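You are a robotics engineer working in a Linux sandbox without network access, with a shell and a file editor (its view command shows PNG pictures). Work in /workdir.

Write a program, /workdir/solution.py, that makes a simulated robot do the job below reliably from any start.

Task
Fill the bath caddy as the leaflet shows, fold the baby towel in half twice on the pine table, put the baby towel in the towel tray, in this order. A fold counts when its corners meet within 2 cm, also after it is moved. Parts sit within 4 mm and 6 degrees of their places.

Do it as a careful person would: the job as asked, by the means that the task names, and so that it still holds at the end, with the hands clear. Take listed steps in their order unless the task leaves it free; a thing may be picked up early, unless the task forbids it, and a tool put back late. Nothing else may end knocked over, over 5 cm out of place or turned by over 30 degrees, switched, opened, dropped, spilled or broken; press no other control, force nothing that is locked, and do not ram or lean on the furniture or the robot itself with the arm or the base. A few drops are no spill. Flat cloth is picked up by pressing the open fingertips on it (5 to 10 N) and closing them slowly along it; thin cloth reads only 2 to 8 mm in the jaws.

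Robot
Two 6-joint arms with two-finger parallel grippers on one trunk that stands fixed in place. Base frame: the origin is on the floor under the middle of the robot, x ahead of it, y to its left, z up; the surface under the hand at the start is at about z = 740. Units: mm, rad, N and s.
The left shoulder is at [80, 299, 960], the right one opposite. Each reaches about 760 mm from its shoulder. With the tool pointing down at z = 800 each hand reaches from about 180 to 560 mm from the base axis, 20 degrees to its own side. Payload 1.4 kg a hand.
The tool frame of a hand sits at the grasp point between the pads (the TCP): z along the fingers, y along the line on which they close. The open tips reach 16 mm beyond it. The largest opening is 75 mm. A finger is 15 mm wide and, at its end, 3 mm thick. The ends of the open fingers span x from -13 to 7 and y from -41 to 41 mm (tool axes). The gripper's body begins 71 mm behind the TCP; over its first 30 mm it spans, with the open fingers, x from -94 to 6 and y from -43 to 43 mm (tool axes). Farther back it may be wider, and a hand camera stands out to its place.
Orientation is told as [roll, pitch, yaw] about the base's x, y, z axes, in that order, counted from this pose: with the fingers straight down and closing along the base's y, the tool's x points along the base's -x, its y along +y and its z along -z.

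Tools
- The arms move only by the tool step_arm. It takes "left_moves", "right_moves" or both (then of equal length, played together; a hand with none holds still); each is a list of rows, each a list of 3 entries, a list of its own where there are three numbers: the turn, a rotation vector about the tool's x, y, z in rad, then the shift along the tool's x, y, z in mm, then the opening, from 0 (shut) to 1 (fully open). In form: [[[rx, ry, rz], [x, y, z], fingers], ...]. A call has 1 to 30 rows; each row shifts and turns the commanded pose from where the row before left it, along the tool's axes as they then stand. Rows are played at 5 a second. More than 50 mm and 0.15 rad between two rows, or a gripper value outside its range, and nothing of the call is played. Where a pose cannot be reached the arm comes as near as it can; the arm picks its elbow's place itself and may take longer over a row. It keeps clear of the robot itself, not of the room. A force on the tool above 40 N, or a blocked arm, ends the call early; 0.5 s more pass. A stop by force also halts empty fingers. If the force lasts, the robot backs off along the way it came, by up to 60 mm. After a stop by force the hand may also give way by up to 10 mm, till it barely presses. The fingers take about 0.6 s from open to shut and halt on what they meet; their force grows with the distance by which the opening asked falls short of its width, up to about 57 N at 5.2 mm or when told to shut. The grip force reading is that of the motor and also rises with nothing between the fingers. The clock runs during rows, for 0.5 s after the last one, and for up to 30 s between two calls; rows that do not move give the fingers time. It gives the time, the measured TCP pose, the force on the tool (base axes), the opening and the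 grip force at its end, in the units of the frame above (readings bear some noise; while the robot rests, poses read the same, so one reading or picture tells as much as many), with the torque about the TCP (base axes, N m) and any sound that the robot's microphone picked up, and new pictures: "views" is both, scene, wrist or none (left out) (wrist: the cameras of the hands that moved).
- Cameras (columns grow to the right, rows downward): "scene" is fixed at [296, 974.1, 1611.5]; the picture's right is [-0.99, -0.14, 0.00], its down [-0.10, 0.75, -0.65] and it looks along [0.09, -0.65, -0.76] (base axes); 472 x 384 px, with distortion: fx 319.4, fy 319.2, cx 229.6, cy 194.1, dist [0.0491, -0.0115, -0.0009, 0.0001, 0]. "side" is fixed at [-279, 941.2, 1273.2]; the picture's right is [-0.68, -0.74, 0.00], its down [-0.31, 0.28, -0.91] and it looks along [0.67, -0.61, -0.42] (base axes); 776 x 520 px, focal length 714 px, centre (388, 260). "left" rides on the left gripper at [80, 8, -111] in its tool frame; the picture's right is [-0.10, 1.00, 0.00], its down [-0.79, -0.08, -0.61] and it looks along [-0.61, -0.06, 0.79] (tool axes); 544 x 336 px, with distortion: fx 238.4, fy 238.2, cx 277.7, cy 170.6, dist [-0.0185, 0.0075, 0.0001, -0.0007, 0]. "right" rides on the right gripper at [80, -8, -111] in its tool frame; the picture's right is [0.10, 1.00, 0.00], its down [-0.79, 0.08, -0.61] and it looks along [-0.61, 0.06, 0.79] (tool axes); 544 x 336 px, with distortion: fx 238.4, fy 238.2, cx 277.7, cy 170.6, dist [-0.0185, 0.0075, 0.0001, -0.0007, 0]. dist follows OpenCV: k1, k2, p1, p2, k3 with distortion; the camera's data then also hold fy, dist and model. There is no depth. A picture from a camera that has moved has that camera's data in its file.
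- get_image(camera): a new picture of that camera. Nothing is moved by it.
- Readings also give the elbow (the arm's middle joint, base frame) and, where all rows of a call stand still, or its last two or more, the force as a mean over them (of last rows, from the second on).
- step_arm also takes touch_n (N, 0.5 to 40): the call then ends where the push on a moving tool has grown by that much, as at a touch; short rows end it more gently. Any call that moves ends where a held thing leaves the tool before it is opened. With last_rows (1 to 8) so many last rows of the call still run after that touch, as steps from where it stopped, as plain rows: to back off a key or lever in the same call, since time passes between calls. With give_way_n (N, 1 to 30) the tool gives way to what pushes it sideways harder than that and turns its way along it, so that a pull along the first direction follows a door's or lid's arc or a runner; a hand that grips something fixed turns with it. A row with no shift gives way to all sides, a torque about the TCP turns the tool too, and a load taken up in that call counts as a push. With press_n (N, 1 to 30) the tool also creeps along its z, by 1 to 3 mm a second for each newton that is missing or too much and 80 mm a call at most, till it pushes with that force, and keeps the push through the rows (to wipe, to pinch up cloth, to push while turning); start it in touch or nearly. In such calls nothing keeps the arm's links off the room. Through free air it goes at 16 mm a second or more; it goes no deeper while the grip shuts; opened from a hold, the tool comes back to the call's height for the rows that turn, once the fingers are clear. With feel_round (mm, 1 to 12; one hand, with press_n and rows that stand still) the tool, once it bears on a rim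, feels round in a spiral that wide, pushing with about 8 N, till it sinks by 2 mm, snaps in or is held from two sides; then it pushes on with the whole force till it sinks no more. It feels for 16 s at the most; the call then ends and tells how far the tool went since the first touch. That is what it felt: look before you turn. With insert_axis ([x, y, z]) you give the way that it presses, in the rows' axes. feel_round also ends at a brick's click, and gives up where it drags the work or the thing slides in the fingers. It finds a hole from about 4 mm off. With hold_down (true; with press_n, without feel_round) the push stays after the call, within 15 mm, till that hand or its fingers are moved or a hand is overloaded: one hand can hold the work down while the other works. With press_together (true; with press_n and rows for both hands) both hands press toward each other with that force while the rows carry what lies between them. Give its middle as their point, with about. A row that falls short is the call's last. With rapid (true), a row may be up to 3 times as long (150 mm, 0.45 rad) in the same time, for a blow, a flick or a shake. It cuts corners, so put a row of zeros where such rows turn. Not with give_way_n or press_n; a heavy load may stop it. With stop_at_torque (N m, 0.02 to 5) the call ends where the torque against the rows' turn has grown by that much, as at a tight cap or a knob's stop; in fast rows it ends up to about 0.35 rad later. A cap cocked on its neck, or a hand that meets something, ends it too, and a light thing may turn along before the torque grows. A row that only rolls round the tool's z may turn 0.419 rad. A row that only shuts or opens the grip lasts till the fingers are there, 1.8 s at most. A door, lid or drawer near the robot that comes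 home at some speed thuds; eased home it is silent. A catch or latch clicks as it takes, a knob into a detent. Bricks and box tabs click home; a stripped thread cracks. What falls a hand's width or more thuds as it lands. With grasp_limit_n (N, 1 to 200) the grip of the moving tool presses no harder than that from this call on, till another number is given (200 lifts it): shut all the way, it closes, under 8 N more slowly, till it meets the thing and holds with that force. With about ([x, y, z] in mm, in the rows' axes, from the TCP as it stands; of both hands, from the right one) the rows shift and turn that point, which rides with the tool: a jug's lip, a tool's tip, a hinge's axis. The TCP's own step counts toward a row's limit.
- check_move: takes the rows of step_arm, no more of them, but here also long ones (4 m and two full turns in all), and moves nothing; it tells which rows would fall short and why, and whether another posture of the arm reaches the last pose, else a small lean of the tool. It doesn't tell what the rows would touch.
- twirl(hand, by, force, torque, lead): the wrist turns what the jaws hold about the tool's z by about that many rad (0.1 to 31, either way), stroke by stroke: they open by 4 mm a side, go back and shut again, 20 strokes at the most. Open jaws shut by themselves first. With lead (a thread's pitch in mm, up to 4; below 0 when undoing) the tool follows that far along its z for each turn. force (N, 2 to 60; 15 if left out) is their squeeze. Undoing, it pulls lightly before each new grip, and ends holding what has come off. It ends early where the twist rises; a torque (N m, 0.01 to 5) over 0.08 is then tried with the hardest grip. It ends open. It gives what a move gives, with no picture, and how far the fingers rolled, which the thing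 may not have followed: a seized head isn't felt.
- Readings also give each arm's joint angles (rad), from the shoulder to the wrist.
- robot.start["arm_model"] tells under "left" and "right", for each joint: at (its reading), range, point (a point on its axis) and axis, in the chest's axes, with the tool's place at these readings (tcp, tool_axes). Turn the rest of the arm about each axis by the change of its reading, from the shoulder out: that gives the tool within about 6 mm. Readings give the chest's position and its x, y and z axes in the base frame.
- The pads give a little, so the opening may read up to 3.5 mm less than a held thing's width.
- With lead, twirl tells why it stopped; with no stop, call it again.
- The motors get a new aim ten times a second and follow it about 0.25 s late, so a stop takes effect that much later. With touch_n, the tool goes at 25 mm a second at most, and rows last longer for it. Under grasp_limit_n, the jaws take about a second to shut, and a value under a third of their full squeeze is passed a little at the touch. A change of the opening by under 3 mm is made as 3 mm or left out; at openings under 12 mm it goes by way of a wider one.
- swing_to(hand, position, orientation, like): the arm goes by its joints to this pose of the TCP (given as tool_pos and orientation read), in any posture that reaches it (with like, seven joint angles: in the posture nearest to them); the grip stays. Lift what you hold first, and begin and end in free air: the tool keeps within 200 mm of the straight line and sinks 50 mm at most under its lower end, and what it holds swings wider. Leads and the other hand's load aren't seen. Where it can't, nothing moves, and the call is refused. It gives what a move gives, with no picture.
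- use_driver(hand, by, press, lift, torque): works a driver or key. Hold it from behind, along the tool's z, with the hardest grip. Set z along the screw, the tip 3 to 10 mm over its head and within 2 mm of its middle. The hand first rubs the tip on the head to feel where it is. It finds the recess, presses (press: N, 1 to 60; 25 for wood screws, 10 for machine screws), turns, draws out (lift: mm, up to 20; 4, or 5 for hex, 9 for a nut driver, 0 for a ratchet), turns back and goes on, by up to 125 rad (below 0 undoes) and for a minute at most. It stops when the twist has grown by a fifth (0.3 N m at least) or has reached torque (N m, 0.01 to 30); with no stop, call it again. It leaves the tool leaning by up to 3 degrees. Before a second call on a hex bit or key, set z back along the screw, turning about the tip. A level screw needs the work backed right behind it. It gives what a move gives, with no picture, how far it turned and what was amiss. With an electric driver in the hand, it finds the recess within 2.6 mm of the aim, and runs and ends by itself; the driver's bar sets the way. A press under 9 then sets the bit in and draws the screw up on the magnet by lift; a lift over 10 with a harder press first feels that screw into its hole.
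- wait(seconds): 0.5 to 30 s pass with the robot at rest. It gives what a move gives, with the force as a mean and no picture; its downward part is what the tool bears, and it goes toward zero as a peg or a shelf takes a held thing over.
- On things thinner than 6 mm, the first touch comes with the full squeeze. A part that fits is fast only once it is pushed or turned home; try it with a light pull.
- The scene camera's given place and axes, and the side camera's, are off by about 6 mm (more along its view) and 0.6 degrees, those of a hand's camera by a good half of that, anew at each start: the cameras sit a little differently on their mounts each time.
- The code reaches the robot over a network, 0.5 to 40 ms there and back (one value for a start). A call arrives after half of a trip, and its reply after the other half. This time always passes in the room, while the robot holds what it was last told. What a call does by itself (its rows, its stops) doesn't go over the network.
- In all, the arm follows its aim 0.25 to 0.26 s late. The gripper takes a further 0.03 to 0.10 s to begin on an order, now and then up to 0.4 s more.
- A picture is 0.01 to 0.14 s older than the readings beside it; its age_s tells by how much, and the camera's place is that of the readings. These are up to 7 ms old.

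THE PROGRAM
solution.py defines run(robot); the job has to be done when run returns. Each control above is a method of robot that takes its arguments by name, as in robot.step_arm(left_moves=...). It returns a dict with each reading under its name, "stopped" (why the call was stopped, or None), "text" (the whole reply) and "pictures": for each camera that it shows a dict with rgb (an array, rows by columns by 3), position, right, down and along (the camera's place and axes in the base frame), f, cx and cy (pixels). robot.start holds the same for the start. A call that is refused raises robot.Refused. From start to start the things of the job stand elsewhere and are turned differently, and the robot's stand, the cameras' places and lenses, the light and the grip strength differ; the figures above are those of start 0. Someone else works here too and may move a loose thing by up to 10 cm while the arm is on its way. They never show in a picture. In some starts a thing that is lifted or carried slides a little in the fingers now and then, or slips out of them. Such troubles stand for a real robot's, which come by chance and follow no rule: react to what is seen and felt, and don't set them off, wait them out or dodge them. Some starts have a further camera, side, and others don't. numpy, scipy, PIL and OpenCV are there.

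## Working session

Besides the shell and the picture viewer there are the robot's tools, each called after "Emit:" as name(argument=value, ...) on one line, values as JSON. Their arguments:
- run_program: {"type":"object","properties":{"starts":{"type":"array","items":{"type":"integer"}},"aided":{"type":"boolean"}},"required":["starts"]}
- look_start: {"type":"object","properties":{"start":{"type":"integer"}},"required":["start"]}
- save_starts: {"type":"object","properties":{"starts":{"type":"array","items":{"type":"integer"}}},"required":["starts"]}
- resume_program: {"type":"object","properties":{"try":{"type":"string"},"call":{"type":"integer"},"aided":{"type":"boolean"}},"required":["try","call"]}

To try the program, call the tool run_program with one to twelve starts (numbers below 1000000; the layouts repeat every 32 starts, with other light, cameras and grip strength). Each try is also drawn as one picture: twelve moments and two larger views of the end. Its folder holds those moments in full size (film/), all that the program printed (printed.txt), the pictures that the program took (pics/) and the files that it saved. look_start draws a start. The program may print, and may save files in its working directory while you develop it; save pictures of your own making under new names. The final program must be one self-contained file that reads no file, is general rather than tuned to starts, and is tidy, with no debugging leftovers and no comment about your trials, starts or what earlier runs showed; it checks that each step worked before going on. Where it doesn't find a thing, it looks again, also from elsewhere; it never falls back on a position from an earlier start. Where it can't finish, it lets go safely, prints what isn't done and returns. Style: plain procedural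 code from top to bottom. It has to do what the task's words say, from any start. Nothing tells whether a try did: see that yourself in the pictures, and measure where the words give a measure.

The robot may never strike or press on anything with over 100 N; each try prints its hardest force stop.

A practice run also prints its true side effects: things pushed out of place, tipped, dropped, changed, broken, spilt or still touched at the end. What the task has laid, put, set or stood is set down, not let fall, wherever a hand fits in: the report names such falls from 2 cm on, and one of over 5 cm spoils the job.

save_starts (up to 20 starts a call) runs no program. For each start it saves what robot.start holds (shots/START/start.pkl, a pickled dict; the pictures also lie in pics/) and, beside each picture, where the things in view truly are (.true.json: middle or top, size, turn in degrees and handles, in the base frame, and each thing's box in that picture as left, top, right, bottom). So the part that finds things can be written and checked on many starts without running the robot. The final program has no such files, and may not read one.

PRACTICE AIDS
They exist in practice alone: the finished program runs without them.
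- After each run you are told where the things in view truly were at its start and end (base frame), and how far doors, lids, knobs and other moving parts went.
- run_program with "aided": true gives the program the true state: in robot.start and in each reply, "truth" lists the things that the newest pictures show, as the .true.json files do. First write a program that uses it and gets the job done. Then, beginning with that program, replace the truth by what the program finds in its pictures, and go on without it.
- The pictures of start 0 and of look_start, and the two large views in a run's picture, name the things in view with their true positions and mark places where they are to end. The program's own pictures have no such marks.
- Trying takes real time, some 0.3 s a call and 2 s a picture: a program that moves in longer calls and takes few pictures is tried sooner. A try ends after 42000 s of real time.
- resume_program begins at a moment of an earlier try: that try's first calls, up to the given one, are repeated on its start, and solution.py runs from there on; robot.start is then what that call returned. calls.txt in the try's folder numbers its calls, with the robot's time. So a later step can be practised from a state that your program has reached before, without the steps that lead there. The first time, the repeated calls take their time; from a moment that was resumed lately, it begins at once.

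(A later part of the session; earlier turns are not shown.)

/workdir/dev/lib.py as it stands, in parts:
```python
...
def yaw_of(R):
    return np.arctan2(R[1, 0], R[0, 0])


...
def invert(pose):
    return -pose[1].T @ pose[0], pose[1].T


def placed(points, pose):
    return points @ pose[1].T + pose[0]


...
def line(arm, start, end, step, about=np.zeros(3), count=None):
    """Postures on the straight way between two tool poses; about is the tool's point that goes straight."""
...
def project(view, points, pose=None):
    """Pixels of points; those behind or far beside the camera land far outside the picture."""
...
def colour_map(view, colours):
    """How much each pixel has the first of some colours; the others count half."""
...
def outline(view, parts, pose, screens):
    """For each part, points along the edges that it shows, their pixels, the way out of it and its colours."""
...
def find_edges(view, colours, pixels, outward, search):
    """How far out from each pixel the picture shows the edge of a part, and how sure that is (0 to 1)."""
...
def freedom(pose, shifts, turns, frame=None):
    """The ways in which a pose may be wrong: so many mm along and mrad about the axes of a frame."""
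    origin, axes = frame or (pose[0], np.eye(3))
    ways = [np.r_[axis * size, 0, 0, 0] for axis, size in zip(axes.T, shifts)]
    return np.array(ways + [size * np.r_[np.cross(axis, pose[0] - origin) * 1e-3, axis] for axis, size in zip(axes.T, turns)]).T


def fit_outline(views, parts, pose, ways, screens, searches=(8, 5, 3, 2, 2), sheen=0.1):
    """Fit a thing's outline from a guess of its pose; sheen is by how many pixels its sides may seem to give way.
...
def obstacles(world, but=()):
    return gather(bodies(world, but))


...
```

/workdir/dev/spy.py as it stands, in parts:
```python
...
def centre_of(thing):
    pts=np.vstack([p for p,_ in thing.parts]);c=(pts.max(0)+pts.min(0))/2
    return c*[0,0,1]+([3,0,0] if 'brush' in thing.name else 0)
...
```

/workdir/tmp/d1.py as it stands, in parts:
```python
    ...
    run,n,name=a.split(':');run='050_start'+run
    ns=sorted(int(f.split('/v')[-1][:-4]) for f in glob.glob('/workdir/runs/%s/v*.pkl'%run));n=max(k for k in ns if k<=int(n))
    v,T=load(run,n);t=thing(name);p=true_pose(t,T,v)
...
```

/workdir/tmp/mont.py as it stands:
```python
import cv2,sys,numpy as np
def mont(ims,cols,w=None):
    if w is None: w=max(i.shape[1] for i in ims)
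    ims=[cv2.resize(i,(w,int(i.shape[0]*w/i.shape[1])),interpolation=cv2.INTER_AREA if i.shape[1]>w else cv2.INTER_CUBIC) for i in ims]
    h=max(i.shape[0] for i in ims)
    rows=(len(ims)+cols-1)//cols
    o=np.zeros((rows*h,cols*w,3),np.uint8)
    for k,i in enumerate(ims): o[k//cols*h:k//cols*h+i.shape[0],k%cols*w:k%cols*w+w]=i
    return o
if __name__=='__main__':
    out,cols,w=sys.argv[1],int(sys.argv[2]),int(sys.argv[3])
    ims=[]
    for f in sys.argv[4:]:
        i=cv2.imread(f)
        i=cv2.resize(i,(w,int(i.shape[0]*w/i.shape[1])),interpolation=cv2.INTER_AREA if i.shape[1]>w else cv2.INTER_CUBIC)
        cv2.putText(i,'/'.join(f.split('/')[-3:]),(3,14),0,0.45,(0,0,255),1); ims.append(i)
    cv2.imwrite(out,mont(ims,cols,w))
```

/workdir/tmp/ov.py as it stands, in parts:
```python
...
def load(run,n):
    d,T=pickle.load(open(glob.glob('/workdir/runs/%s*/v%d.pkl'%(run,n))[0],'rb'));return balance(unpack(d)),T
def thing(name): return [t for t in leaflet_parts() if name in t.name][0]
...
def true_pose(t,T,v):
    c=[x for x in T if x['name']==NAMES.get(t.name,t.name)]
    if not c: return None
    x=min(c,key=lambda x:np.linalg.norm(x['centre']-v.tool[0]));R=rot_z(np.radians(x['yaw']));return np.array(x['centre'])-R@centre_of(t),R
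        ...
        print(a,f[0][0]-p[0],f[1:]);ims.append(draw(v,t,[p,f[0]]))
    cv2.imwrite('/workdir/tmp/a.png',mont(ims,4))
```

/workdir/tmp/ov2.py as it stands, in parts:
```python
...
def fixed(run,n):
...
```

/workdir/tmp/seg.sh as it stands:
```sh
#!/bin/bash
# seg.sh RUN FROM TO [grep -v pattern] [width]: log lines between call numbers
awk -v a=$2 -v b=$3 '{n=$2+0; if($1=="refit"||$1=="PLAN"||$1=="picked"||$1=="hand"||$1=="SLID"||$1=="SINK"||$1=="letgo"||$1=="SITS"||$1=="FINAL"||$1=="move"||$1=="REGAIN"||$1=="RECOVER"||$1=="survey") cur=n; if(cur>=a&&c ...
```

```bash
cd /workdir && tmp/seg.sh 050_start12 216 330 '^ move' 140 | head -40; echo; tmp/seg.sh 050_start23 121 230 '^ move' 140 | head -40
```

```text
 SITS 216 soap True s0.70 n40 (([-2.8, -0.6, -0.3]), -177, 't0') TRUE off [-1. -1.3 0.5] yaw 0 tilt 0
== cream jar mark 216
PLAN 216 cream jar final c1 (0, 3) l0.1 [340.9 516.5 740.6]
 refit 220 cream jar True s0.86 n87 e-1,1,-0 t0/0
 refit 223 cream jar True s0.88 n104 e-1,1,-0 t0/0
 refit 226 cream jar True s0.86 n123 e-0,1,-0 t0/0
 picked 230 True w 44.5 ['s0.82 n115'] [0. 0.3 0.]
 hand 233 ['s0.88 n115'] e-0,1,-0 t0/0 d [0.1 -0. -0.] [1.7 1.5 -0.] w 44.5
 caddy cs0.99 n137 (([1.6, 0.1, -0.3]), ([5. , 3.6, -1.]))
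 hand 236 ['s0.87 n113'] e-1,2,-0 t1/1 d [0.2 0. -0.] [-1.5 2.6 -0.4] w 44.5
 caddy cs0.97 n170 (([-1. , -1.4, 1.2]), ([-1.2, -0.6, -2.3]))
 hand 239 ['s0.90 n110'] e0,3,0 t0/1 d [0.2 0.1 -0.] [0.3 2.5 -0.2] w 44.5
 caddy cs0.96 n170 (([0.9, 0.5, -0.1]), ([-2.3, -2. , 2.3]))
 SINK 243 h 48.0 miss [-0.1 -1.1 1.2] at [-0.2 0.8] end [0.7 1.1]
 hand 246 ['s0.89 n109'] e0,1,-0 t0/0 d [0.2 0.1 -0.] [0.2 3. -0.1] w 44.5
 caddy cs0.97 n162 (([-0.2, -1.1, 0.1]), ([1.2, 1.2, -1.9]))
 AIM [0.1 0.6 -0.6] 1
 SINK 254 h 48.5 miss [0.7 -0.5 2.5] at [0.5 0.9] end [1.6 1.2]
 hand 257 ['s0.90 n110'] e-0,2,-0 t0/1 d [0.2 0.1 -0.] [-0.2 3.2 -0.3] w 44.5
 caddy cs0.96 n164 (([-0.3, 0.2, -0.2]), ([-0.9, 0.1, 0.6]))
 AIM [0.4 0.8 -1.] 2
 SINK 261 h 45.5 miss [0.2 -0.3 1.2] at [1.3 0.4] end [1.6 1.1]
 hand 264 ['s0.89 n110'] e0,3,0 t0/0 d [0.2 0.1 -0.] [-0.1 3. -0.1] w 44.5
 caddy cs0.96 n164 (([0. , 0.5, 0.1]), ([-0.1, -0.2, 1.1]))
 AIM [0.4 0.8 -1.1] 3
 SINK 267 h 49.8 miss [-0.2 0.1 -0.5] at [1.5 -0.3] end [1.7 -0.2]
 hand 270 ['s0.90 n106'] e0,2,0 t1/1 d [0.2 0.1 -0.] [-0.2 2.6 -0.1] w 44.5
 caddy cs0.96 n163 (([0.1, -0.7, 0.1]), ([0.8, 1.5, -0.9]))
 AIM [0.6 0.9 -1.2] 4
 SINK 274 h 49.0 miss [-1. -0.5 -1.2] at [0.9 0.2] end [2.3 0.9]
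 hand 277 ['s0.90 n110'] e-0,3,-0 t1/1 d [0.2 0.1 -0.] [0. 3.3 -0.3] w 44.5
 caddy cs0.95 n162 (([-0.2, 1.6, -0.1]), ([2.3, -0.4, 1.]))
 AIM [0.8 1.1 -1.5] 5
 SINK 281 h 48.9 miss [-0.2 -0.7 -2.6] at [-0.1 0.2] end [1.9 0.3]
 hand 284 ['s0.90 n108'] e0,2,-0 t0/0 d [0.2 0.1 -0.] [-0.3 2.9 -0.3] w 44.5
 hand 287 ['s0.88 n116'] e-0,2,-0 t0/0 d [0. 0. 0.] [2.8 -2.8 -0.2] w 44.5
 hand 290 ['s0.87 n115'] e-1,2,-0 t1/1 d [0.1 -0. -0.] [2.3 1.2 0.1] w 44.5
 SINK 298 h 2.3 miss [-0.7 0.9 -1.9] at [0.9 -0.8] end [0.9 -0.8]
 letgo 298 z -3.9 [1.1, 0.5, 4.8]
RECOVER 300 cream jar it did not go into its place [333. 511.5 851.] [([340.0, 516.0, 763.0], 0, 33.0)]

 SITS 121 first divider True s0.94 n78 (([-0.5, -0.4, -0.3]), 180, 't0') TRUE off [-1. 0. 0.] yaw 0 tilt 0
== second divider mark 121
PLAN 121 second divider final c2 (0, 18) l0.0 [315.7 625.8 745.9]
 refit 124 second divider True s0.69 n71 e-20,3,0 y1 t0/0
 refit 127 second divider True s0.65 n84 e-19,4,0 y1 t0/0
 refit 130 second divider True s0.65 n97 e-17,4,-0 y1 t0/0
 picked 134 True w 3.0 ['s0.33 n43'] [0. -2. 0.]
 hand 137 ['s0.23 n46', 's0.23 n45'] e-18,4,-0 y1 t0/1 d [0. 0. 0.] [0. 0. 0.] w 3.0
 caddy cs0.99 n186 (([3.7, 0.7, -1.8]), ([16.6, 2.3, -4.8]))
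 hand 140 ['s0.24 n45', 's0.29 n45'] e-17,-1,-6 y1 t1/1 d [0. 0. 0.] [0. 0. 0.] w 3.0
 caddy cs1.00 n224 (([-4.1, -1.6, 3.6]), ([-8.6, -4.3, 4.8]))
 hand 143 ['s0.29 n45', 's0.24 n46'] e-15,0,-5 y0 t1/1 d [0. 0. 0.] [0. 0. 0.] w 3.0
 caddy cs1.00 n194 (([1. , 1. , 0.8]), ([1.1, -3.5, 2.4]))
 hand 146 ['s0.30 n45', 's0.29 n46'] e-15,-0,-5 y1 t1/1 d [0. 0. 0.] [0. 0. 0.] w 3.0
 caddy cs1.00 n188 (([0.2, -0.8, -0.5]), ([-3.7, -1.1, 1.1]))
 SINK 154 h 26.9 miss [-0.6 -0.2 -0.8] at [0.8 0.4] end [1. 0.1]
 hand 157 ['s0.28 n45', 's0.27 n45'] e-16,-1,-6 y1 t1/1 d [0. 0. 0.] [0. 0. 0.] w 3.0
 caddy cs1.00 n190 (([-0.9, -0.7, -0.4]), ([0.9, 2.3, -1.1]))
 AIM [0.5 0.1 -0.6] 1
 SINK 166 h 26.5 miss [-0.7 -0.2 -1.6] at [1.3 0.2] end [1.5 0.1]
 hand 169 ['s0.25 n45', 's0.26 n44'] e-16,-1,-6 y1 t0/1 d [0. 0. 0.] [0. 0. 0.] w 3.0
 caddy cs0.99 n188 (([-0.4, 0.4, -0.3]), ([0.1, 2.4, -0.5]))
 AIM [0.7 0. -0.8] 2
 SINK 176 h 26.7 miss [0.2 -0.5 0.4] at [-0.3 0.7] end [0.3 0.8]
 hand 179 ['s0.22 n45', 's0.23 n46'] e-16,-1,-6 y1 t0/1 d [0. 0. 0.] [0. 0. 0.] w 3.0
 caddy cs0.99 n188 (([0.2, 0. , -0.1]), ([-0.2, -0.7, 0.8]))
 AIM [0.6 0.3 -0.6] 3
 SINK 186 h 26.9 miss [-0.2 -0.5 -0.9] at [-0.2 0.5] end [0.1 0.6]
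 hand 189 ['s0.27 n45', 's0.26 n44'] e-16,-1,-6 y1 t0/1 d [0. 0. 0.] [0. 0. 0.] w 3.0
 caddy cs1.00 n189 (([0.1, -0.6, 0.1]), ([-0.1, 0.2, -0.]))
 AIM [0.3 0.6 -0.5] 4
 SINK 203 h 27.2 miss [0.2 -1. -1.1] at [-0.9 1.1] end [-0.8 1.1]
 hand 206 ['s0.25 n45', 's0.26 n46'] e-16,-1,-7 y1 t1/1 d [0. 0. 0.] [0. 0. 0.] w 3.0
 caddy cs1.00 n191 (([0.1, -0. , 0.1]), ([-1.1, -1.4, -1.9]))
 AIM [0.2 0.7 -0.5] 5
 SINK 214 h 26.8 miss [-0.6 -0.4 -0.5] at [0.1 0.6] end [0.6 0.3]
 hand 217 ['s0.27 n45', 's0.25 n45'] e-16,-1,-6 y1 t0/1 d [0. 0. 0.] [0. 0. 0.] w 3.0
 caddy cs1.00 n190 (([-0.3, 0. , 0.1]), ([0.9, 0.4, 1.8]))
 AIM [0. 1. -0.4] 6
 SINK 225 h 27.1 miss [-0.5 -0.5 -0.2] at [-0.6 0.5] end [-0.3 0.6]
```

```bash
cd /workdir && cat > tmp/vv.py <<'E'
from ov import *
ims=[]
for a in sys.argv[1:]:
    run,n=a.split(':')[:2];run='050_start'+run if len(run)<3 else run
    ns=sorted(int(f.split('/v')[-1][:-4]) for f in glob.glob('/workdir/runs/%s/v*.pkl'%run));n=max(k for k in ns if k<=int(n))
    v,T=load(run,n);im=v.rgb[...,::-1].copy();cv2.putText(im,'%s:%d'%(run[-7:],n),(5,15),0,.5,(0,0,255));ims.append(im)
cv2.imwrite('/workdir/tmp/a.png',mont(ims,min(3,len(ims)),500))
E
cd tmp && python3 vv.py 23:124 23:130 23:134 23:146 12:239 12:246; ls ../runs/050_start12 | grep -v '^v' | head -30
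```

```text
calls.txt
film
film.png
land.txt
log.txt
pics
printed.txt
solution.py
state1120.pkl
state1170.pkl
state121.pkl
state1216.pkl
state1283.pkl
state1351.pkl
state174.pkl
state216.pkl
state54.pkl
state615.pkl
state695.pkl
state745.pkl
```

View /workdir/tmp/a.png

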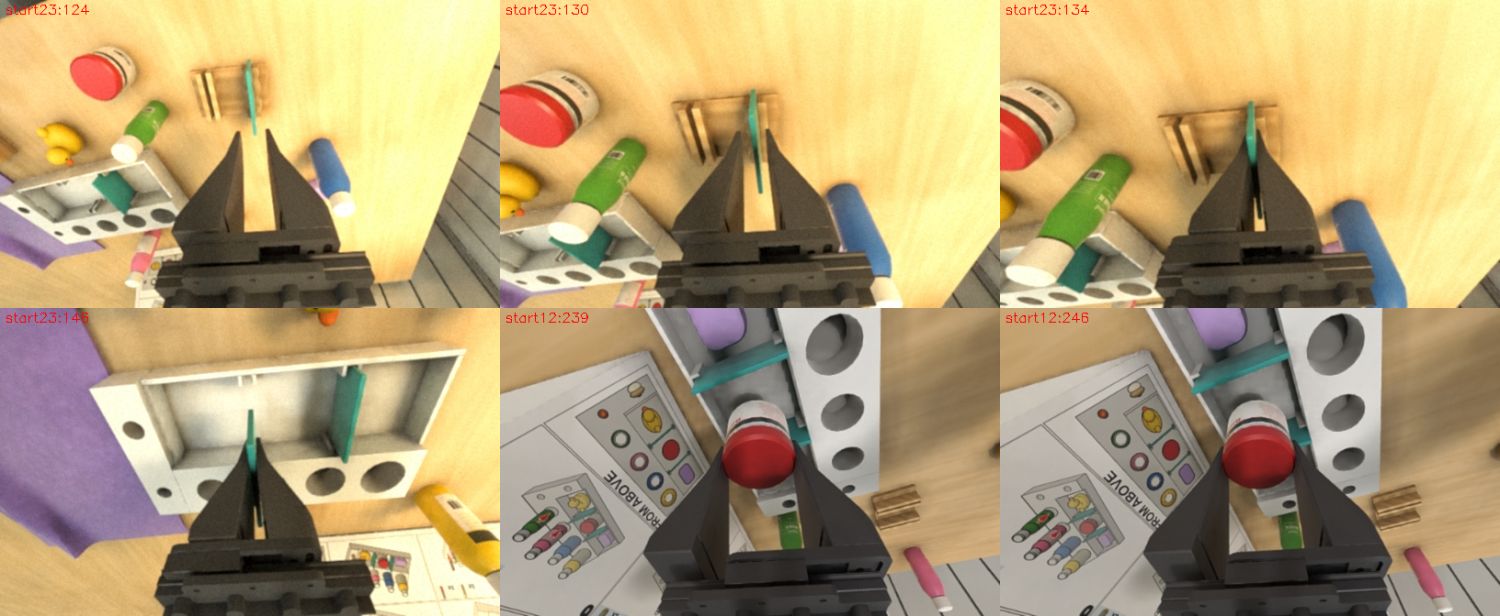

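```bash
cd /workdir && grep -h '^survey' runs/050_start23/log.txt | head -1 | cut -c1-600; grep -h '^survey' runs/050_start12/log.txt | head -1| cut -c1-600; cd tmp; python3 - <<'E'
from ov import *
for s,n in ((12,246),(23,124),(23,77)):
    ns=sorted(int(f.split('/v')[-1][:-4]) for f in glob.glob('/workdir/runs/050_start%d/v*.pkl'%s));n=max(k for k in ns if k<=n)
    v,T=load('050_start%d'%s,n);print(s,n,v.tool[0],v.angles)
    for t in T:
        if any(k in t['name'] for k in('leaf','divider','rack','caddy','sheet')): print('  ',{k:t[k] for k in t if k not in('box','handles')})
st=pickle.load(open('/workdir/runs/050_start12/state216.pkl','rb'));w=st[1];print(w.leaflet[0],np.degrees(yaw_of(w.leaflet[1])))
E
```

```text
survey 68 [('first', 'e-0,2,0 y1 t0/0'), ('secon', 'e-7,2,-0 y1 t0/0'), ('soap', 'e-4,8,-0 y1 t0/0'), ('cream', 'e-5,3,0 t0/0'), ('duck', 'e-0,2,0 y1 t0/0'), ('bath ', 'e-1,7,1 t0/0'), ('shamp', 'e5,6,0 t0/0'), ('body ', 'e-2,5,-1 t0/0'), ('massa', 'e1,0,0 t0/0'), ('hairb', 'e-2,-1,-0 y-4 t0/0'), ('therm', 'e-4,1,5 t0/0')] [650. 460. 740.]
survey 71 [('first', 'e1,3,-0 y1 t0/0'), ('secon', 'e-1,0,-0 y1 t0/0'), ('soap', 'e-1,1,-1 y1 t0/0'), ('cream', 'e-2,2,-0 t0/0'), ('duck', 'e-4,-1,1 y-2 t0/0'), ('bath ', 'e1,5,0 t0/0'), ('shamp', 'e-2,5,-1 t0/0'), ('body ', 'e-2,3,-0 t0/0'), ('massa', 'e-1,3,-0 t0/0'), ('hairb', 'e-1,-1,-0 y4 t0/0'), ('therm', 'e-2,-0,5 t0/0')] [620. 530. 740.]
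12 246 [512.39 385.67 844.08] [ 0.24  0.86  1.12  1.1  -0.06 -0.97]
   {'name': 'bath caddy', 'centre': [484.0, 403.0, 760.0], 'size': [266.0, 142.0, 40.0], 'yaw': 88.0, 'tilt': 0, 'foot_top_z': [740.0, 780.0]}
   {'name': 'caddy divider', 'centre': [510.0, 347.0, 769.0], 'size': [4.0, 74.0, 46.0], 'yaw': -92.0, 'tilt': 0, 'foot_top_z': [746.0, 792.0]}
   {'name': 'caddy divider', 'centre': [513.0, 423.0, 769.0], 'size': [4.0, 74.0, 46.0], 'yaw': -92.0, 'tilt': 0, 'foot_top_z': [746.0, 792.0]}
   {'name': 'caddy leaflet', 'centre': [706.0, 506.0, 873.0], 'size': [420.0, 193.0, 265.0], 'yaw': -99.0, 'tilt': 0, 'foot_top_z': [740.0, 1005.0]}
23 124 [317.08 625.43 902.7 ] [0.79 0.73 1.16 1.3  0.   0.99]
   {'name': 'bath caddy', 'centre': [455.0, 316.0, 760.0], 'size': [266.0, 142.0, 40.0], 'yaw': -90.0, 'tilt': 0, 'foot_top_z': [740.0, 780.0]}
   {'name': 'caddy divider', 'centre': [337.0, 619.0, 769.0], 'size': [4.0, 74.0, 46.0], 'yaw': -100.0, 'tilt': 0, 'foot_top_z': [746.0, 792.0]}
   {'name': 'caddy divider', 'centre': [426.0, 372.0, 769.0], 'size': [4.0, 74.0, 46.0], 'yaw': -90.0, 'tilt': 0, 'foot_top_z': [746.0, 792.0]}
23 77 [328.35 569.77 814.91] [0.68 0.7  1.57 0.92 0.01 0.87]
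   {'name': 'bath caddy', 'centre': [455.0, 316.0, 760.0], 'size': [266.0, 142.0, 40.0], 'yaw': -90.0, 'tilt': 0, 'foot_top_z': [740.0, 780.0]}
   {'name': 'caddy divider', 'centre': [337.0, 619.0, 769.0], 'size': [4.0, 74.0, 46.0], 'yaw': -100.0, 'tilt': 0, 'foot_top_z': [746.0, 792.0]}
   {'name': 'caddy divider', 'centre': [328.0, 567.0, 769.0], 'size': [4.0, 74.0, 46.0], 'yaw': -100.0, 'tilt': 0, 'foot_top_z': [746.0, 792.0]}
[620. 530. 740.] -9.0
```

```bash
cd /workdir && grep -E 'PLAN|SINK|letgo' runs/050_start12/log.txt | sed -n '10,46p' | cut -c1-100; echo; grep -E 'PLAN|SINK|letgo' runs/050_start11/log.txt | grep -A14 'PLAN 263' | cut -c1-100; sed -n 240,250p runs/050_start12/calls.txt | cut -c1-200
```

```text
PLAN 216 cream jar final c1 (0, 3) l0.1 [340.9 516.5 740.6]
  SINK 243 h 48.0 miss [-0.1 -1.1  1.2] at [-0.2  0.8] end [0.7 1.1]
  SINK 254 h 48.5 miss [ 0.7 -0.5  2.5] at [0.5 0.9] end [1.6 1.2]
  SINK 261 h 45.5 miss [ 0.2 -0.3  1.2] at [1.3 0.4] end [1.6 1.1]
  SINK 267 h 49.8 miss [-0.2  0.1 -0.5] at [ 1.5 -0.3] end [ 1.7 -0.2]
  SINK 274 h 49.0 miss [-1.  -0.5 -1.2] at [0.9 0.2] end [2.3 0.9]
  SINK 281 h 48.9 miss [-0.2 -0.7 -2.6] at [-0.1  0.2] end [1.9 0.3]
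  SINK 298 h 2.3 miss [-0.7  0.9 -1.9] at [ 0.9 -0.8] end [ 0.9 -0.8]
 letgo 298 z -3.9 [1.1, 0.5, 4.8]
PLAN 320 cream jar final c1 (0, 3) l0.1 [341.4 516.5 739.9]
  SINK 348 h 49.6 miss [ 0.4 -1.4  0.3] at [1.4 1.8] end [1.2 1.8]
  SINK 357 h 50.4 miss [ 0.3 -1.  -0.4] at [0.9 1.5] end [1.6 0.9]
  SINK 365 h 43.6 miss [-0.1  0.1 -0.1] at [0.8 0.5] end [1.  0.6]
  SINK 372 h 45.4 miss [ 0.7 -0.2  1.2] at [-0.8  0.8] end [0.2 0.5]
  SINK 378 h 50.1 miss [1.2 0.5 1. ] at [0.3 0.4] end [1.2 0.1]
  SINK 385 h 46.1 miss [-0.1 -0.4  0.7] at [0.4 0.2] end [1.4 0.6]
  SINK 405 h 2.2 miss [-0.3  0.   0.3] at [-1. -1.] end [-1.3 -0.7]
 letgo 405 z -3.9 [0.2, -1.3, 5.0]
PLAN 427 cream jar final c1 (0, 3) l0.1 [336.9 515.8 739.7]
  SINK 468 h 1.6 miss [ 0.5 -1.3  0.1] at [1.6 1.9] end [1.6 1.9]
  SINK 478 h 47.8 miss [-0.3 -0.8 -1.5] at [0.5 1. ] end [1.  1.2]
  SINK 485 h 47.4 miss [ 0.3 -1.2 -0.3] at [0.2 1.1] end [1.7 1.2]
  SINK 492 h 48.8 miss [-0.4 -0.5 -1.7] at [1.9 1.2] end [2.2 0.9]
  SINK 499 h 46.5 miss [0.3 0.1 1. ] at [0.1 0.2] end [1.5 0.9]
  SINK 508 h 46.9 miss [-0.  -0.5  0.4] at [0.4 0.9] end [1.8 1.4]
  SINK 526 h 2.2 miss [-1.5  0.8 -2. ] at [ 1.  -0.8] end [ 1.  -0.8]
 letgo 526 z -4.1 [0.7, -0.2, 4.3]
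PLAN 548 cream jar final c1 (0, 2) l0.1 [343.  513.6 739.9]
PLAN 572 cream jar final c1 (0, 6) l0.1 [277.5 530.4 739.9]
  SINK 611 h 2.0 miss [ 0.4 -1.4 -0.1] at [-0.2  0.9] end [-0.2  0.9]
 letgo 611 z 2.6 [-1.1, -0.6, 3.8]
PLAN 615 duck final c3 (0, 0) l0.1 [241.  573.3 739.4]
  SINK 649 h 27.0 miss [ 1.  -0.7  0.6] at [-0.4  1. ] end [1.1 1.5]
  SINK 659 h 41.9 miss [ 0.7 -0.8  1.5] at [1.4 1.8] end [1.4 2.1]
  SINK 672 h 27.3 miss [0.1 0.1 0.1] at [0.7 1. ] end [0.5 0.9]
  SINK 691 h 2.2 miss [-0.3  0.3 -0.5] at [0.3 0.3] end [0.3 0.3]
 letgo 691 z 3.3 [0.7, -0.6, 2.8]

PLAN 263 cream jar final c1 (0, 1) l0.4 [344.8 338.8 740. ]
  SINK 292 h 46.2 miss [-0.3 -0.4  0.3] at [0.8 0.3] end [0.9 0. ]
  SINK 299 h 45.7 miss [ 0.5 -0.9  1. ] at [-0.6  0.1] end [0.9 0.5]
  SINK 306 h 50.8 miss [ 1.  -0.6 -1.4] at [-0.3  1. ] end [0.7 0.1]
  SINK 313 h 45.6 miss [ 0.2 -0.9  0.9] at [-0.2  1.1] end [0.8 1.3]
  SINK 320 h 50.3 miss [ 1.4  0.3 -0.3] at [ 0.  -0.3] end [1.7 0.1]
  SINK 327 h 45.8 miss [ 0.5 -1.   1.1] at [-0.2  0.3] end [0.7 0.3]
  SINK 343 h 1.9 miss [-0.2  0.8 -1.8] at [-0.  -0.6] end [-0.  -0.6]
 letgo 343 z -4.3 [-2.2, -1.9, 6.1]
PLAN 365 cream jar final c1 (0, 1) l0.4 [341.8 337.9 739.8]
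  SINK 405 h 2.0 miss [-0.2 -1.2 -0.8] at [0.6 1.2] end [0.6 1.2]
 letgo 405 z 2.7 [3.3, -1.4, 5.1]
PLAN 409 duck final c4 (1, 2) l0.4 [484.2 450.8 740. ]
  SINK 449 h 3.0 miss [-0.2 -0.3 -1.7] at [-0.   0.9] end [-0.   0.9]
 letgo 449 z 4.0 [3.1, -0.4, 4.9]
240 382.8 s step_arm
241 385.7 s step_arm
242 387.1 s step_arm
243 388.4 s step_arm
244 389.5 s step_arm
245 390.5 s wait
246 390.5 s get_image
247 393.3 s step_arm
248 396.2 s step_arm
249 399.2 s step_arm
250 402.1 s step_arm
```

```bash
cd /workdir && tmp/seg.sh 050_start11 409 495 '^ move\|^ caddy' 150 | head -30; grep -h 'FINAL' runs/050_start9/log.txt | sed 's/array//g; s/  */ /g' | head -6 | cut -c1-150; tmp/seg.sh 050_start9 269 314 '^ move\|^ caddy' 150
```

```text
 SITS 409 cream jar True s0.93 n85 (([-0.6, 0.3, 0.8]), 133, 't1') TRUE off [1. -1. 0.] yaw 0 tilt 0
== duck mark 409
PLAN 409 duck final c4 (1, 2) l0.4 [484.2 450.8 740.]
 refit 412 duck True s0.92 n69 e-2,1,1 y0 t0/0
 refit 415 duck True s0.98 n76 e-1,1,1 y2 t0/0
 refit 419 duck True s0.97 n90 e-1,1,1 y2 t0/0
 picked 423 True w 21.6 ['s0.35 n82'] [0. -2.1 -0.]
 hand 426 ['s0.34 n83', 's0.40 n83'] e-4,-2,2 y-13 t1/1 d [0. 0. 0.] [0. 0. 0.] w 21.6
 hand 430 ['s0.43 n81', 's0.44 n83'] e8,0,2 y-13 t0/1 d [-0.6 -0.1 -0.5] [0.8 3.8 -4.1] w 21.6
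 hand 433 ['s0.43 n81', 's0.44 n82'] e8,2,2 y-13 t0/1 d [-0.6 -0. -0.5] [-0. 3.7 -3.3] w 21.6
 SINK 449 h 3.0 miss [-0.2 -0.3 -1.7] at [-0. 0.9] end [-0. 0.9]
 letgo 449 z 4.0 [3.1, -0.4, 4.9]
 SITS 453 duck False s0.96 n61 (([3.8, -2.3, 0.6]), 13, 't1') TRUE off [5. -2. -0.5] yaw 14 tilt 0
PLAN 453 duck final c5 (1, 10) l0.5 [579.1 286. 746.6]
 refit 457 duck True s0.96 n54 e13,-5,1 y-0 t0/0
 refit 460 duck True s0.97 n55 e9,0,1 y1 t0/0
 refit 463 duck True s0.00 n0 e9,0,1 y1 t0/0
 picked 467 True w 22.4 ['s1.00 n12'] [0.8 -0.4 -0.4]
 hand 470 ['s0.75 n71', 's0.73 n70'] e10,-2,2 y1 t1/2 d [1.1 -1.1 0.1] [13.9 14.2 2.] w 21.4
 hand 474 ['s0.65 n75', 's0.74 n74'] e6,2,1 y2 t1/2 d [1.1 -0.8 0.1] [8.3 12.4 1.4] w 21.4
 SINK 490 h -1.2 miss [-0.1 0.7 -0.5] at [-0. -0.5] end [-0. -0.5]
 letgo 490 z 1.3 [-2.6, -1.2, 3.0]
 SITS 494 duck False s0.92 n56 (([3.2, 2.2, -0.]), -1, 't1') TRUE off [5. 2. -0.5] yaw -1 tilt 0
PLAN 494 duck final c5 (1, 2) l0.4 [581.9 286.1 746.]
 FINAL 707 first divider True s0.76 n65 (([-0.3, 1.7, -1.3]), 0, 't2') TRUE off [ 0.5 -0.1 0. ] yaw 0 tilt 0
 FINAL 707 second divider True s0.89 n77 (([ 0.4, 0. , -0.5]), 0, 't3') TRUE off [ 0.5 -1.4 0. ] yaw 0 tilt 0
 FINAL 707 soap False s0.85 n40 (([-2.9, -1.1, -0.2]), 179, 't1') TRUE off [-1.6 -2.4 0.5] yaw -1 tilt 0
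 FINAL 707 cream jar False s0.88 n116 (([-3.2, 1.1, 1. ]), -60, 't1') TRUE off [-2.5 1.3 0. ] yaw 0 tilt 0
 FINAL 707 duck True s0.86 n90 (([-0.5, -0.5, -0. ]), -2, 't0') TRUE off [-0.5 -0. -0.5] yaw -1 tilt 0
 FINAL 707 bath foam bottle True s0.76 n187 (([0.7, 0.2, 1. ]), -149, 't0') TRUE off [ 0.7 -0.2 -0.5] yaw 0 tilt 0
 SITS 269 cream jar True s0.89 n86 (([-1.8, 0.5, 0.6]), -60, 't1') TRUE off [-2.5 1.3 0.] yaw 0 tilt 0
== duck mark 269
PLAN 269 duck final c4 (1, 23) l0.0 [402.8 663.9 740.3]
 refit 273 duck True s0.98 n60 e1,-0,1 y-1 t0/0
 refit 276 duck True s0.98 n73 e1,1,1 y-1 t0/0
 refit 279 duck True s0.97 n86 e0,1,2 y-1 t0/0
 picked 283 True w 22.0 ['s0.77 n78'] [0.3 0.9 0.2]
 hand 286 ['s0.84 n78'] e1,-1,1 y-1 t1/2 d [0.4 0.3 -0.2] [-5. 9. 1.8] w 21.9
 hand 290 ['s0.56 n78', 's0.56 n77'] e2,0,-0 y4 t0/2 d [0.5 1.5 0.1] [-5.5 3.4 8.2] w 21.9
 hand 293 ['s0.58 n79', 's0.57 n79'] e3,0,-0 y4 t0/2 d [0.5 1.5 0.1] [-7.7 4.2 9.5] w 21.9
 SINK 310 h 1.3 miss [-0.7 0.2 -1.1] at [0.6 0.1] end [0.6 0.1]
 letgo 310 z 2.1 [-0.2, -0.8, 3.1]
 SITS 314 duck False s0.97 n75 (([-0.5, -0.2, 0.3]), -5, 't1') TRUE off [-0.5 -0. -0.5] yaw -4 tilt 0
PLAN 314 duck final c4 (1, 23) l0.1 [501.3 401.4 746.3]
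```

```bash
cd /workdir && tmp/seg.sh 050_start23 1355 1430 '^ move\|^ caddy' 150 | head -22; tmp/seg.sh 050_start8 2042 2110 '^ move\|^ caddy' 150 | head -20; cd tmp; python3 vv.py 11:425 11:440 11:453 23:1370 23:1385 8:2075
```

```text
 SITS 1355 massage oil bottle True s0.65 n69 (([0.4, -1.1, -0.5]), 45, 't1') TRUE off [-1. -1. 0.] yaw 0 tilt 0
== hairbrush mark 1355
PLAN 1355 hairbrush final c0 (0, 6) l0.0 [249.4 220.6 745.1]
 refit 1359 hairbrush True s0.62 n58 e-1,-2,-0 y8 t0/0
 refit 1362 hairbrush True s0.50 n75 e-1,-2,0 y5 t0/0
 picked 1366 True w 17.8 ['s0.38 n39'] [0. -1. 0.]
 SLID 1369 ['s0.56 n66', 's0.76 n72'] e-5,-3,-1 y0 t3/4 d [5.4 -4.8 1.8] [26.6 49.2 1.1] w 17.3
 hand 1372 ['s0.53 n72', 's0.57 n71'] e-3,-1,1 y1 t3/6 d [-0.5 1.3 -0.3] [-6.3 1.3 -0.9] w 17.3
 hand 1375 ['s0.39 n77', 's0.39 n79'] e-4,-1,1 y1 t0/4 d [0. 0.8 -0.] [-2.1 0.9 0.2] w 17.3
 hand 1378 ['s0.43 n77', 's0.49 n78'] e-3,-2,1 y1 t1/4 d [-0.5 0.8 -0.2] [-3.7 0.2 -0.1] w 17.3
 SINK 1382 h 33.5 miss [-0.9 -0.1 -1.6] at [1.3 0.3] end [1.3 0.1]
 hand 1385 ['s0.50 n79', 's0.47 n78'] e-5,-1,-0 y1 t0/4 d [0.4 0.7 0.2] [-2.6 -0.1 1.2] w 17.3
 AIM [0.2 0.1 -0.3] 1
 SINK 1394 h 33.3 miss [0.5 0.5 -1.1] at [0.1 -0.9] end [0.3 -1.]
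 hand 1397 ['s0.45 n79', 's0.44 n80'] e-4,-1,-0 y1 t0/4 d [-0.1 0.4 -0.] [-0.5 -0.3 0.3] w 17.3
 AIM [0.3 -0.2 -0.4] 2
 SINK 1403 h 32.9 miss [-0.2 0.5 -1.1] at [0.1 -0.1] end [0.2 -0.3]
 hand 1406 ['s0.40 n76', 's0.46 n80'] e-4,-3,-0 y1 t1/4 d [-0.7 0.5 -0.2] [-3.8 -0.8 -0.4] w 17.3
 AIM [0.6 -0.3 -0.6] 3
 SINK 1415 h 33.9 miss [-0.4 -0.5 -1.6] at [0.9 0.] end [0.9 -0.]
 hand 1418 ['s0.47 n76', 's0.48 n82'] e-4,-2,-0 y1 t0/4 d [-1. 0.4 -0.4] [-1.7 0.6 -1.3] w 17.3
 AIM [1.1 -0.1 -0.9] 4
 SITS 2042 massage oil bottle True s0.71 n86 (([0.5, 0.2, -0.3]), 74, 't0') TRUE off [0.9 -1.4 0.] yaw 0 tilt 0
== hairbrush mark 2042
PLAN 2042 hairbrush final c0 (0, 6) l0.3 [394.5 287.4 747.]
 refit 2046 hairbrush True s0.56 n77 e5,1,1 y2 t0/0
 refit 2050 hairbrush True s0.47 n96 e2,-0,1 y1 t0/0
 picked 2055 True w 17.6 ['s0.63 n64'] [-0.8 -1.3 0.2]
 SLID 2058 ['s0.32 n91', 's0.55 n102'] e-3,-2,2 y2 t6/4 d [9.8 -3.5 -4.6] [29.2 103.3 -14.4] w 17.6
 hand 2061 ['s0.58 n92', 's0.61 n90'] e-1,3,2 y1 t1/5 d [-0.9 -1.1 -0.1] [16.9 -1.6 -7.1] w 17.6
 hand 2064 ['s0.46 n97', 's0.49 n99'] e-2,2,2 y2 t1/5 d [-1. -1.1 -0.1] [17.7 -1.7 -7.1] w 17.6
 hand 2069 ['s0.44 n99', 's0.46 n105'] e-3,3,2 y3 t0/5 d [-0.4 -1. -0.1] [14. 0.8 -6.2] w 17.4
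 SINK 2072 h 35.6 miss [0.7 0.4 -0.7] at [0.9 -0.6] end [1.1 -0.4]
 hand 2075 ['s0.49 n98', 's0.45 n105'] e-2,2,1 y2 t1/5 d [-0.9 -1.1 -0.1] [16.7 -1.1 -7.] w 17.6
 AIM [0.8 -0.4 -1.4] 1
 SINK 2079 h 35.1 miss [-0.2 0.7 -0.6] at [1.5 -0.8] end [2.4 -0.4]
 hand 2082 ['s0.50 n97', 's0.44 n108'] e-2,2,1 y2 t0/5 d [-1.1 -1.3 -0.1] [18.4 -2.7 -7.7] w 17.4
 AIM [1.1 -0.5 -1.8] 2
 SINK 2098 h 34.2 miss [-0.9 0.9 -1.6] at [-0.3 -0.9] end [0.2 -0.9]
 hand 2101 ['s0.46 n98', 's0.47 n111'] e-3,2,2 y2 t0/5 d [-0.7 -1.3 -0.1] [18.7 -0.4 -7.9] w 17.4
 AIM [1. -0.6 -1.8] 3
 SINK 2108 h 34.0 miss [0.2 0.3 -0.6] at [-1. -0.6] end [-0.9 -0.4]
```

View /workdir/tmp/a.png

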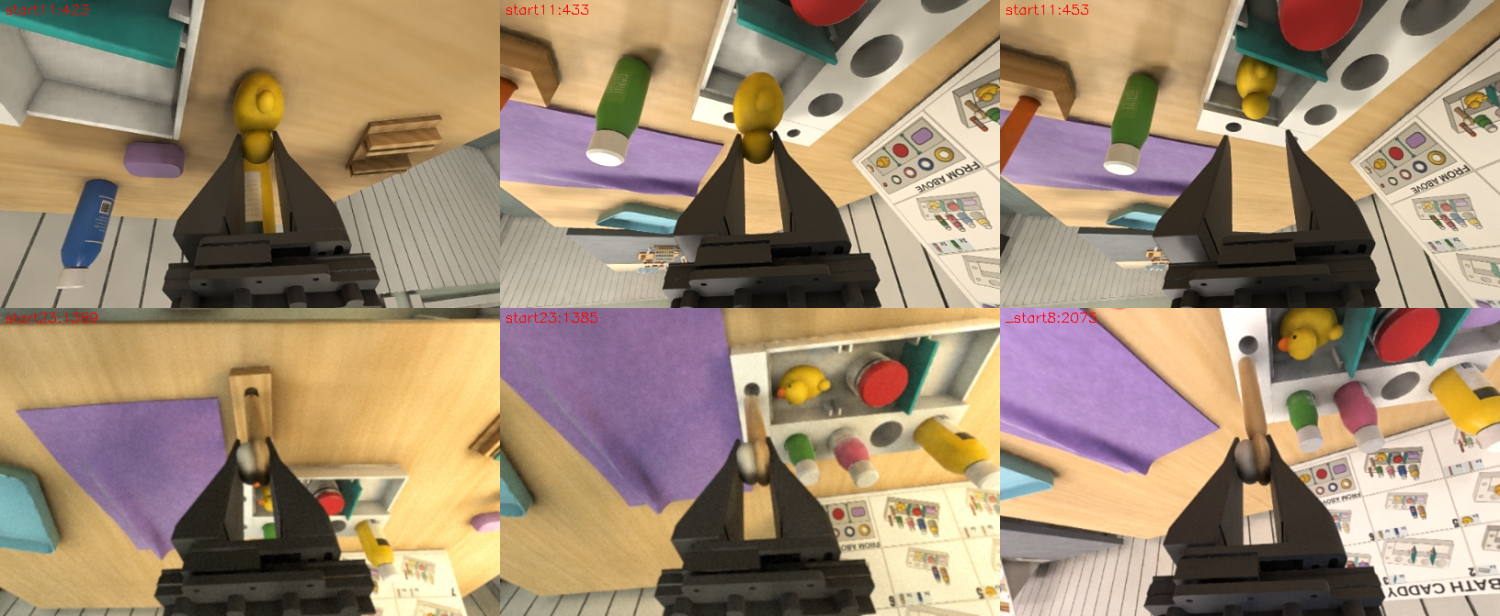

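```bash
cd /workdir/tmp && cat > b1.py <<'E'
from ov2 import *
ims=[]
for a in sys.argv[1:]:
    run,n=a.split(':');v,T,k=fixed('050_start'+run,int(n));t=thing('brush');p=true_pose(t,T,v)
    x=[x for x in T if 'hairbrush' in x['name']][0];print(a,{k:x[k] for k in x if k not in('box','name')},placed(p[0],invert(v.tool)))
    c=project(v,placed(np.array([0,0,50.]),p))[0]
    im=cv2.resize(v.rgb[...,::-1],None,fx=4,fy=4,interpolation=cv2.INTER_CUBIC)
    m=cv2.resize(np.dstack([colour_map(v,'beech'),colour_map(v,'white'),0*colour_map(v,'white')])*255,None,fx=4,fy=4).astype(np.uint8)
    ims+=[cv2.getRectSubPix(i,(240,560),(float(c[0]*4),float(c[1]*4))) for i in (im,m)]
cv2.imwrite('/workdir/tmp/a.png',np.hstack(ims))
E
python3 b1.py 23:1378 23:1385 8:2069
```

```text
23:1378 {'centre': [423.0, 198.0, 847.0], 'size': [20.0, 28.0, 120.0], 'yaw': -90.0, 'tilt': 4, 'foot_top_z': [786.0, 908.0]} [  2.2   -0.09 105.8 ]
23:1385 {'centre': [422.0, 197.0, 850.0], 'size': [20.0, 28.0, 120.0], 'yaw': -90.0, 'tilt': 4, 'foot_top_z': [789.0, 911.0]} [  2.21  -1.   106.4 ]
8:2069 {'centre': [540.0, 322.0, 844.0], 'size': [20.0, 28.0, 120.0], 'yaw': -112.0, 'tilt': 5, 'foot_top_z': [783.0, 905.0]} [36.94 -2.81 98.  ]
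```

View /workdir/tmp/a.png

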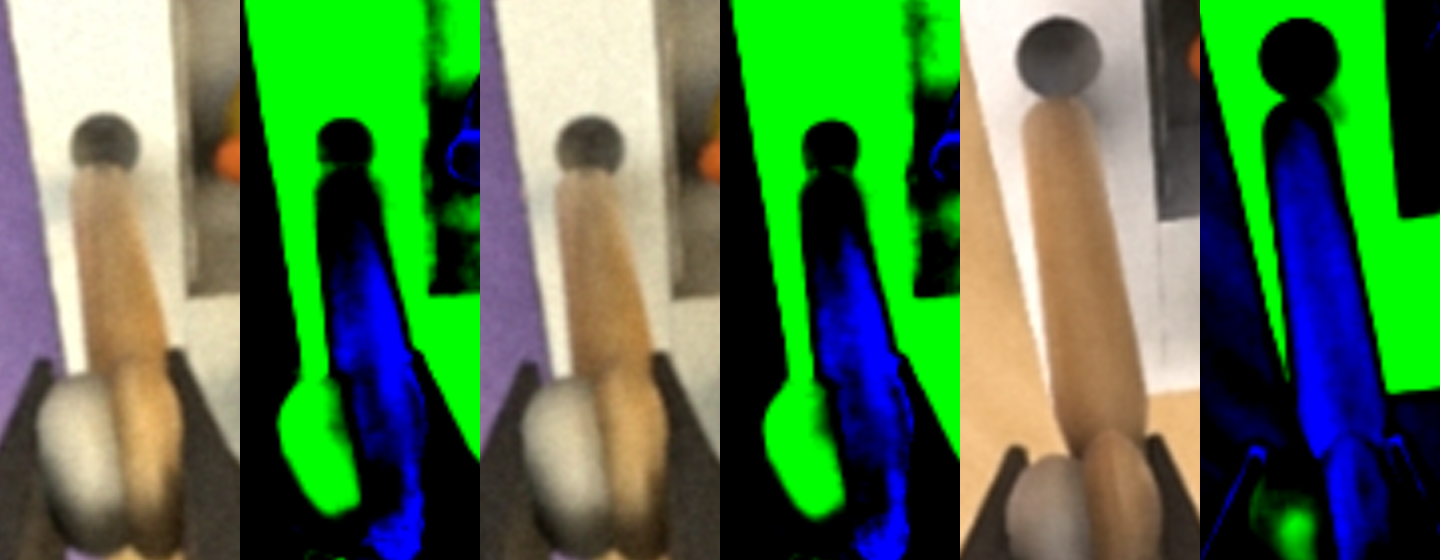

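```bash
cd /workdir/tmp && cat > b2.py <<'E'
from ov2 import *
st=pickle.load(open('/workdir/runs/050_start23/state121.pkl','rb'));w=st[1];t=w.things[1]
v,T=load('050_start23',124);p=true_pose(t,T,v);print(t.pose[0]-p[0])
ims=[]
for s in [(12,),(12,8),(12,8,5,3,2,2)]:
    f=fit_outline([v],t.parts,t.pose,freedom(t.pose,[7,7,1.5],[5,5,140]),obstacles(w,[t]),s);print(f[0][0]-p[0],f[1:])
c=project(v,placed(centre_of(t),p))[0]
for pose in (t.pose,f[0]):
    im=cv2.resize(v.rgb[...,::-1],None,fx=5,fy=5,interpolation=cv2.INTER_CUBIC)
    for pts,px,out,col in outline(v,t.parts,pose,obstacles(w,[t])):
        if len(px):
            found,sure=find_edges(v,col,px,out,12)
            for q,o,e,s in zip(px,out,found,sure):
                cv2.circle(im,np.int32((q+.5)*5-.5).tolist(),2,(0,0,255),-1);cv2.line(im,np.int32((q+.5)*5-.5).tolist(),np.int32((q+o*e+.5)*5-.5).tolist(),(255,0,0) if s>.3 else (255,255,255))
    ims.append(cv2.getRectSubPix(im,(300,640),(float(c[0]*5),float(c[1]*5))))
cv2.imwrite('/workdir/tmp/a.png',np.hstack(ims))
E
python3 b2.py
```

```text
[-21.32   6.77  -0.1 ]
[-22.42   3.85  -0.1 ] (np.float64(0.6682202543171358), 71)
[-20.45   3.51  -0.03] (np.float64(0.6561118902140101), 71)
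[-21.98   3.69  -0.03] (np.float64(0.6886977938802115), 70)
```

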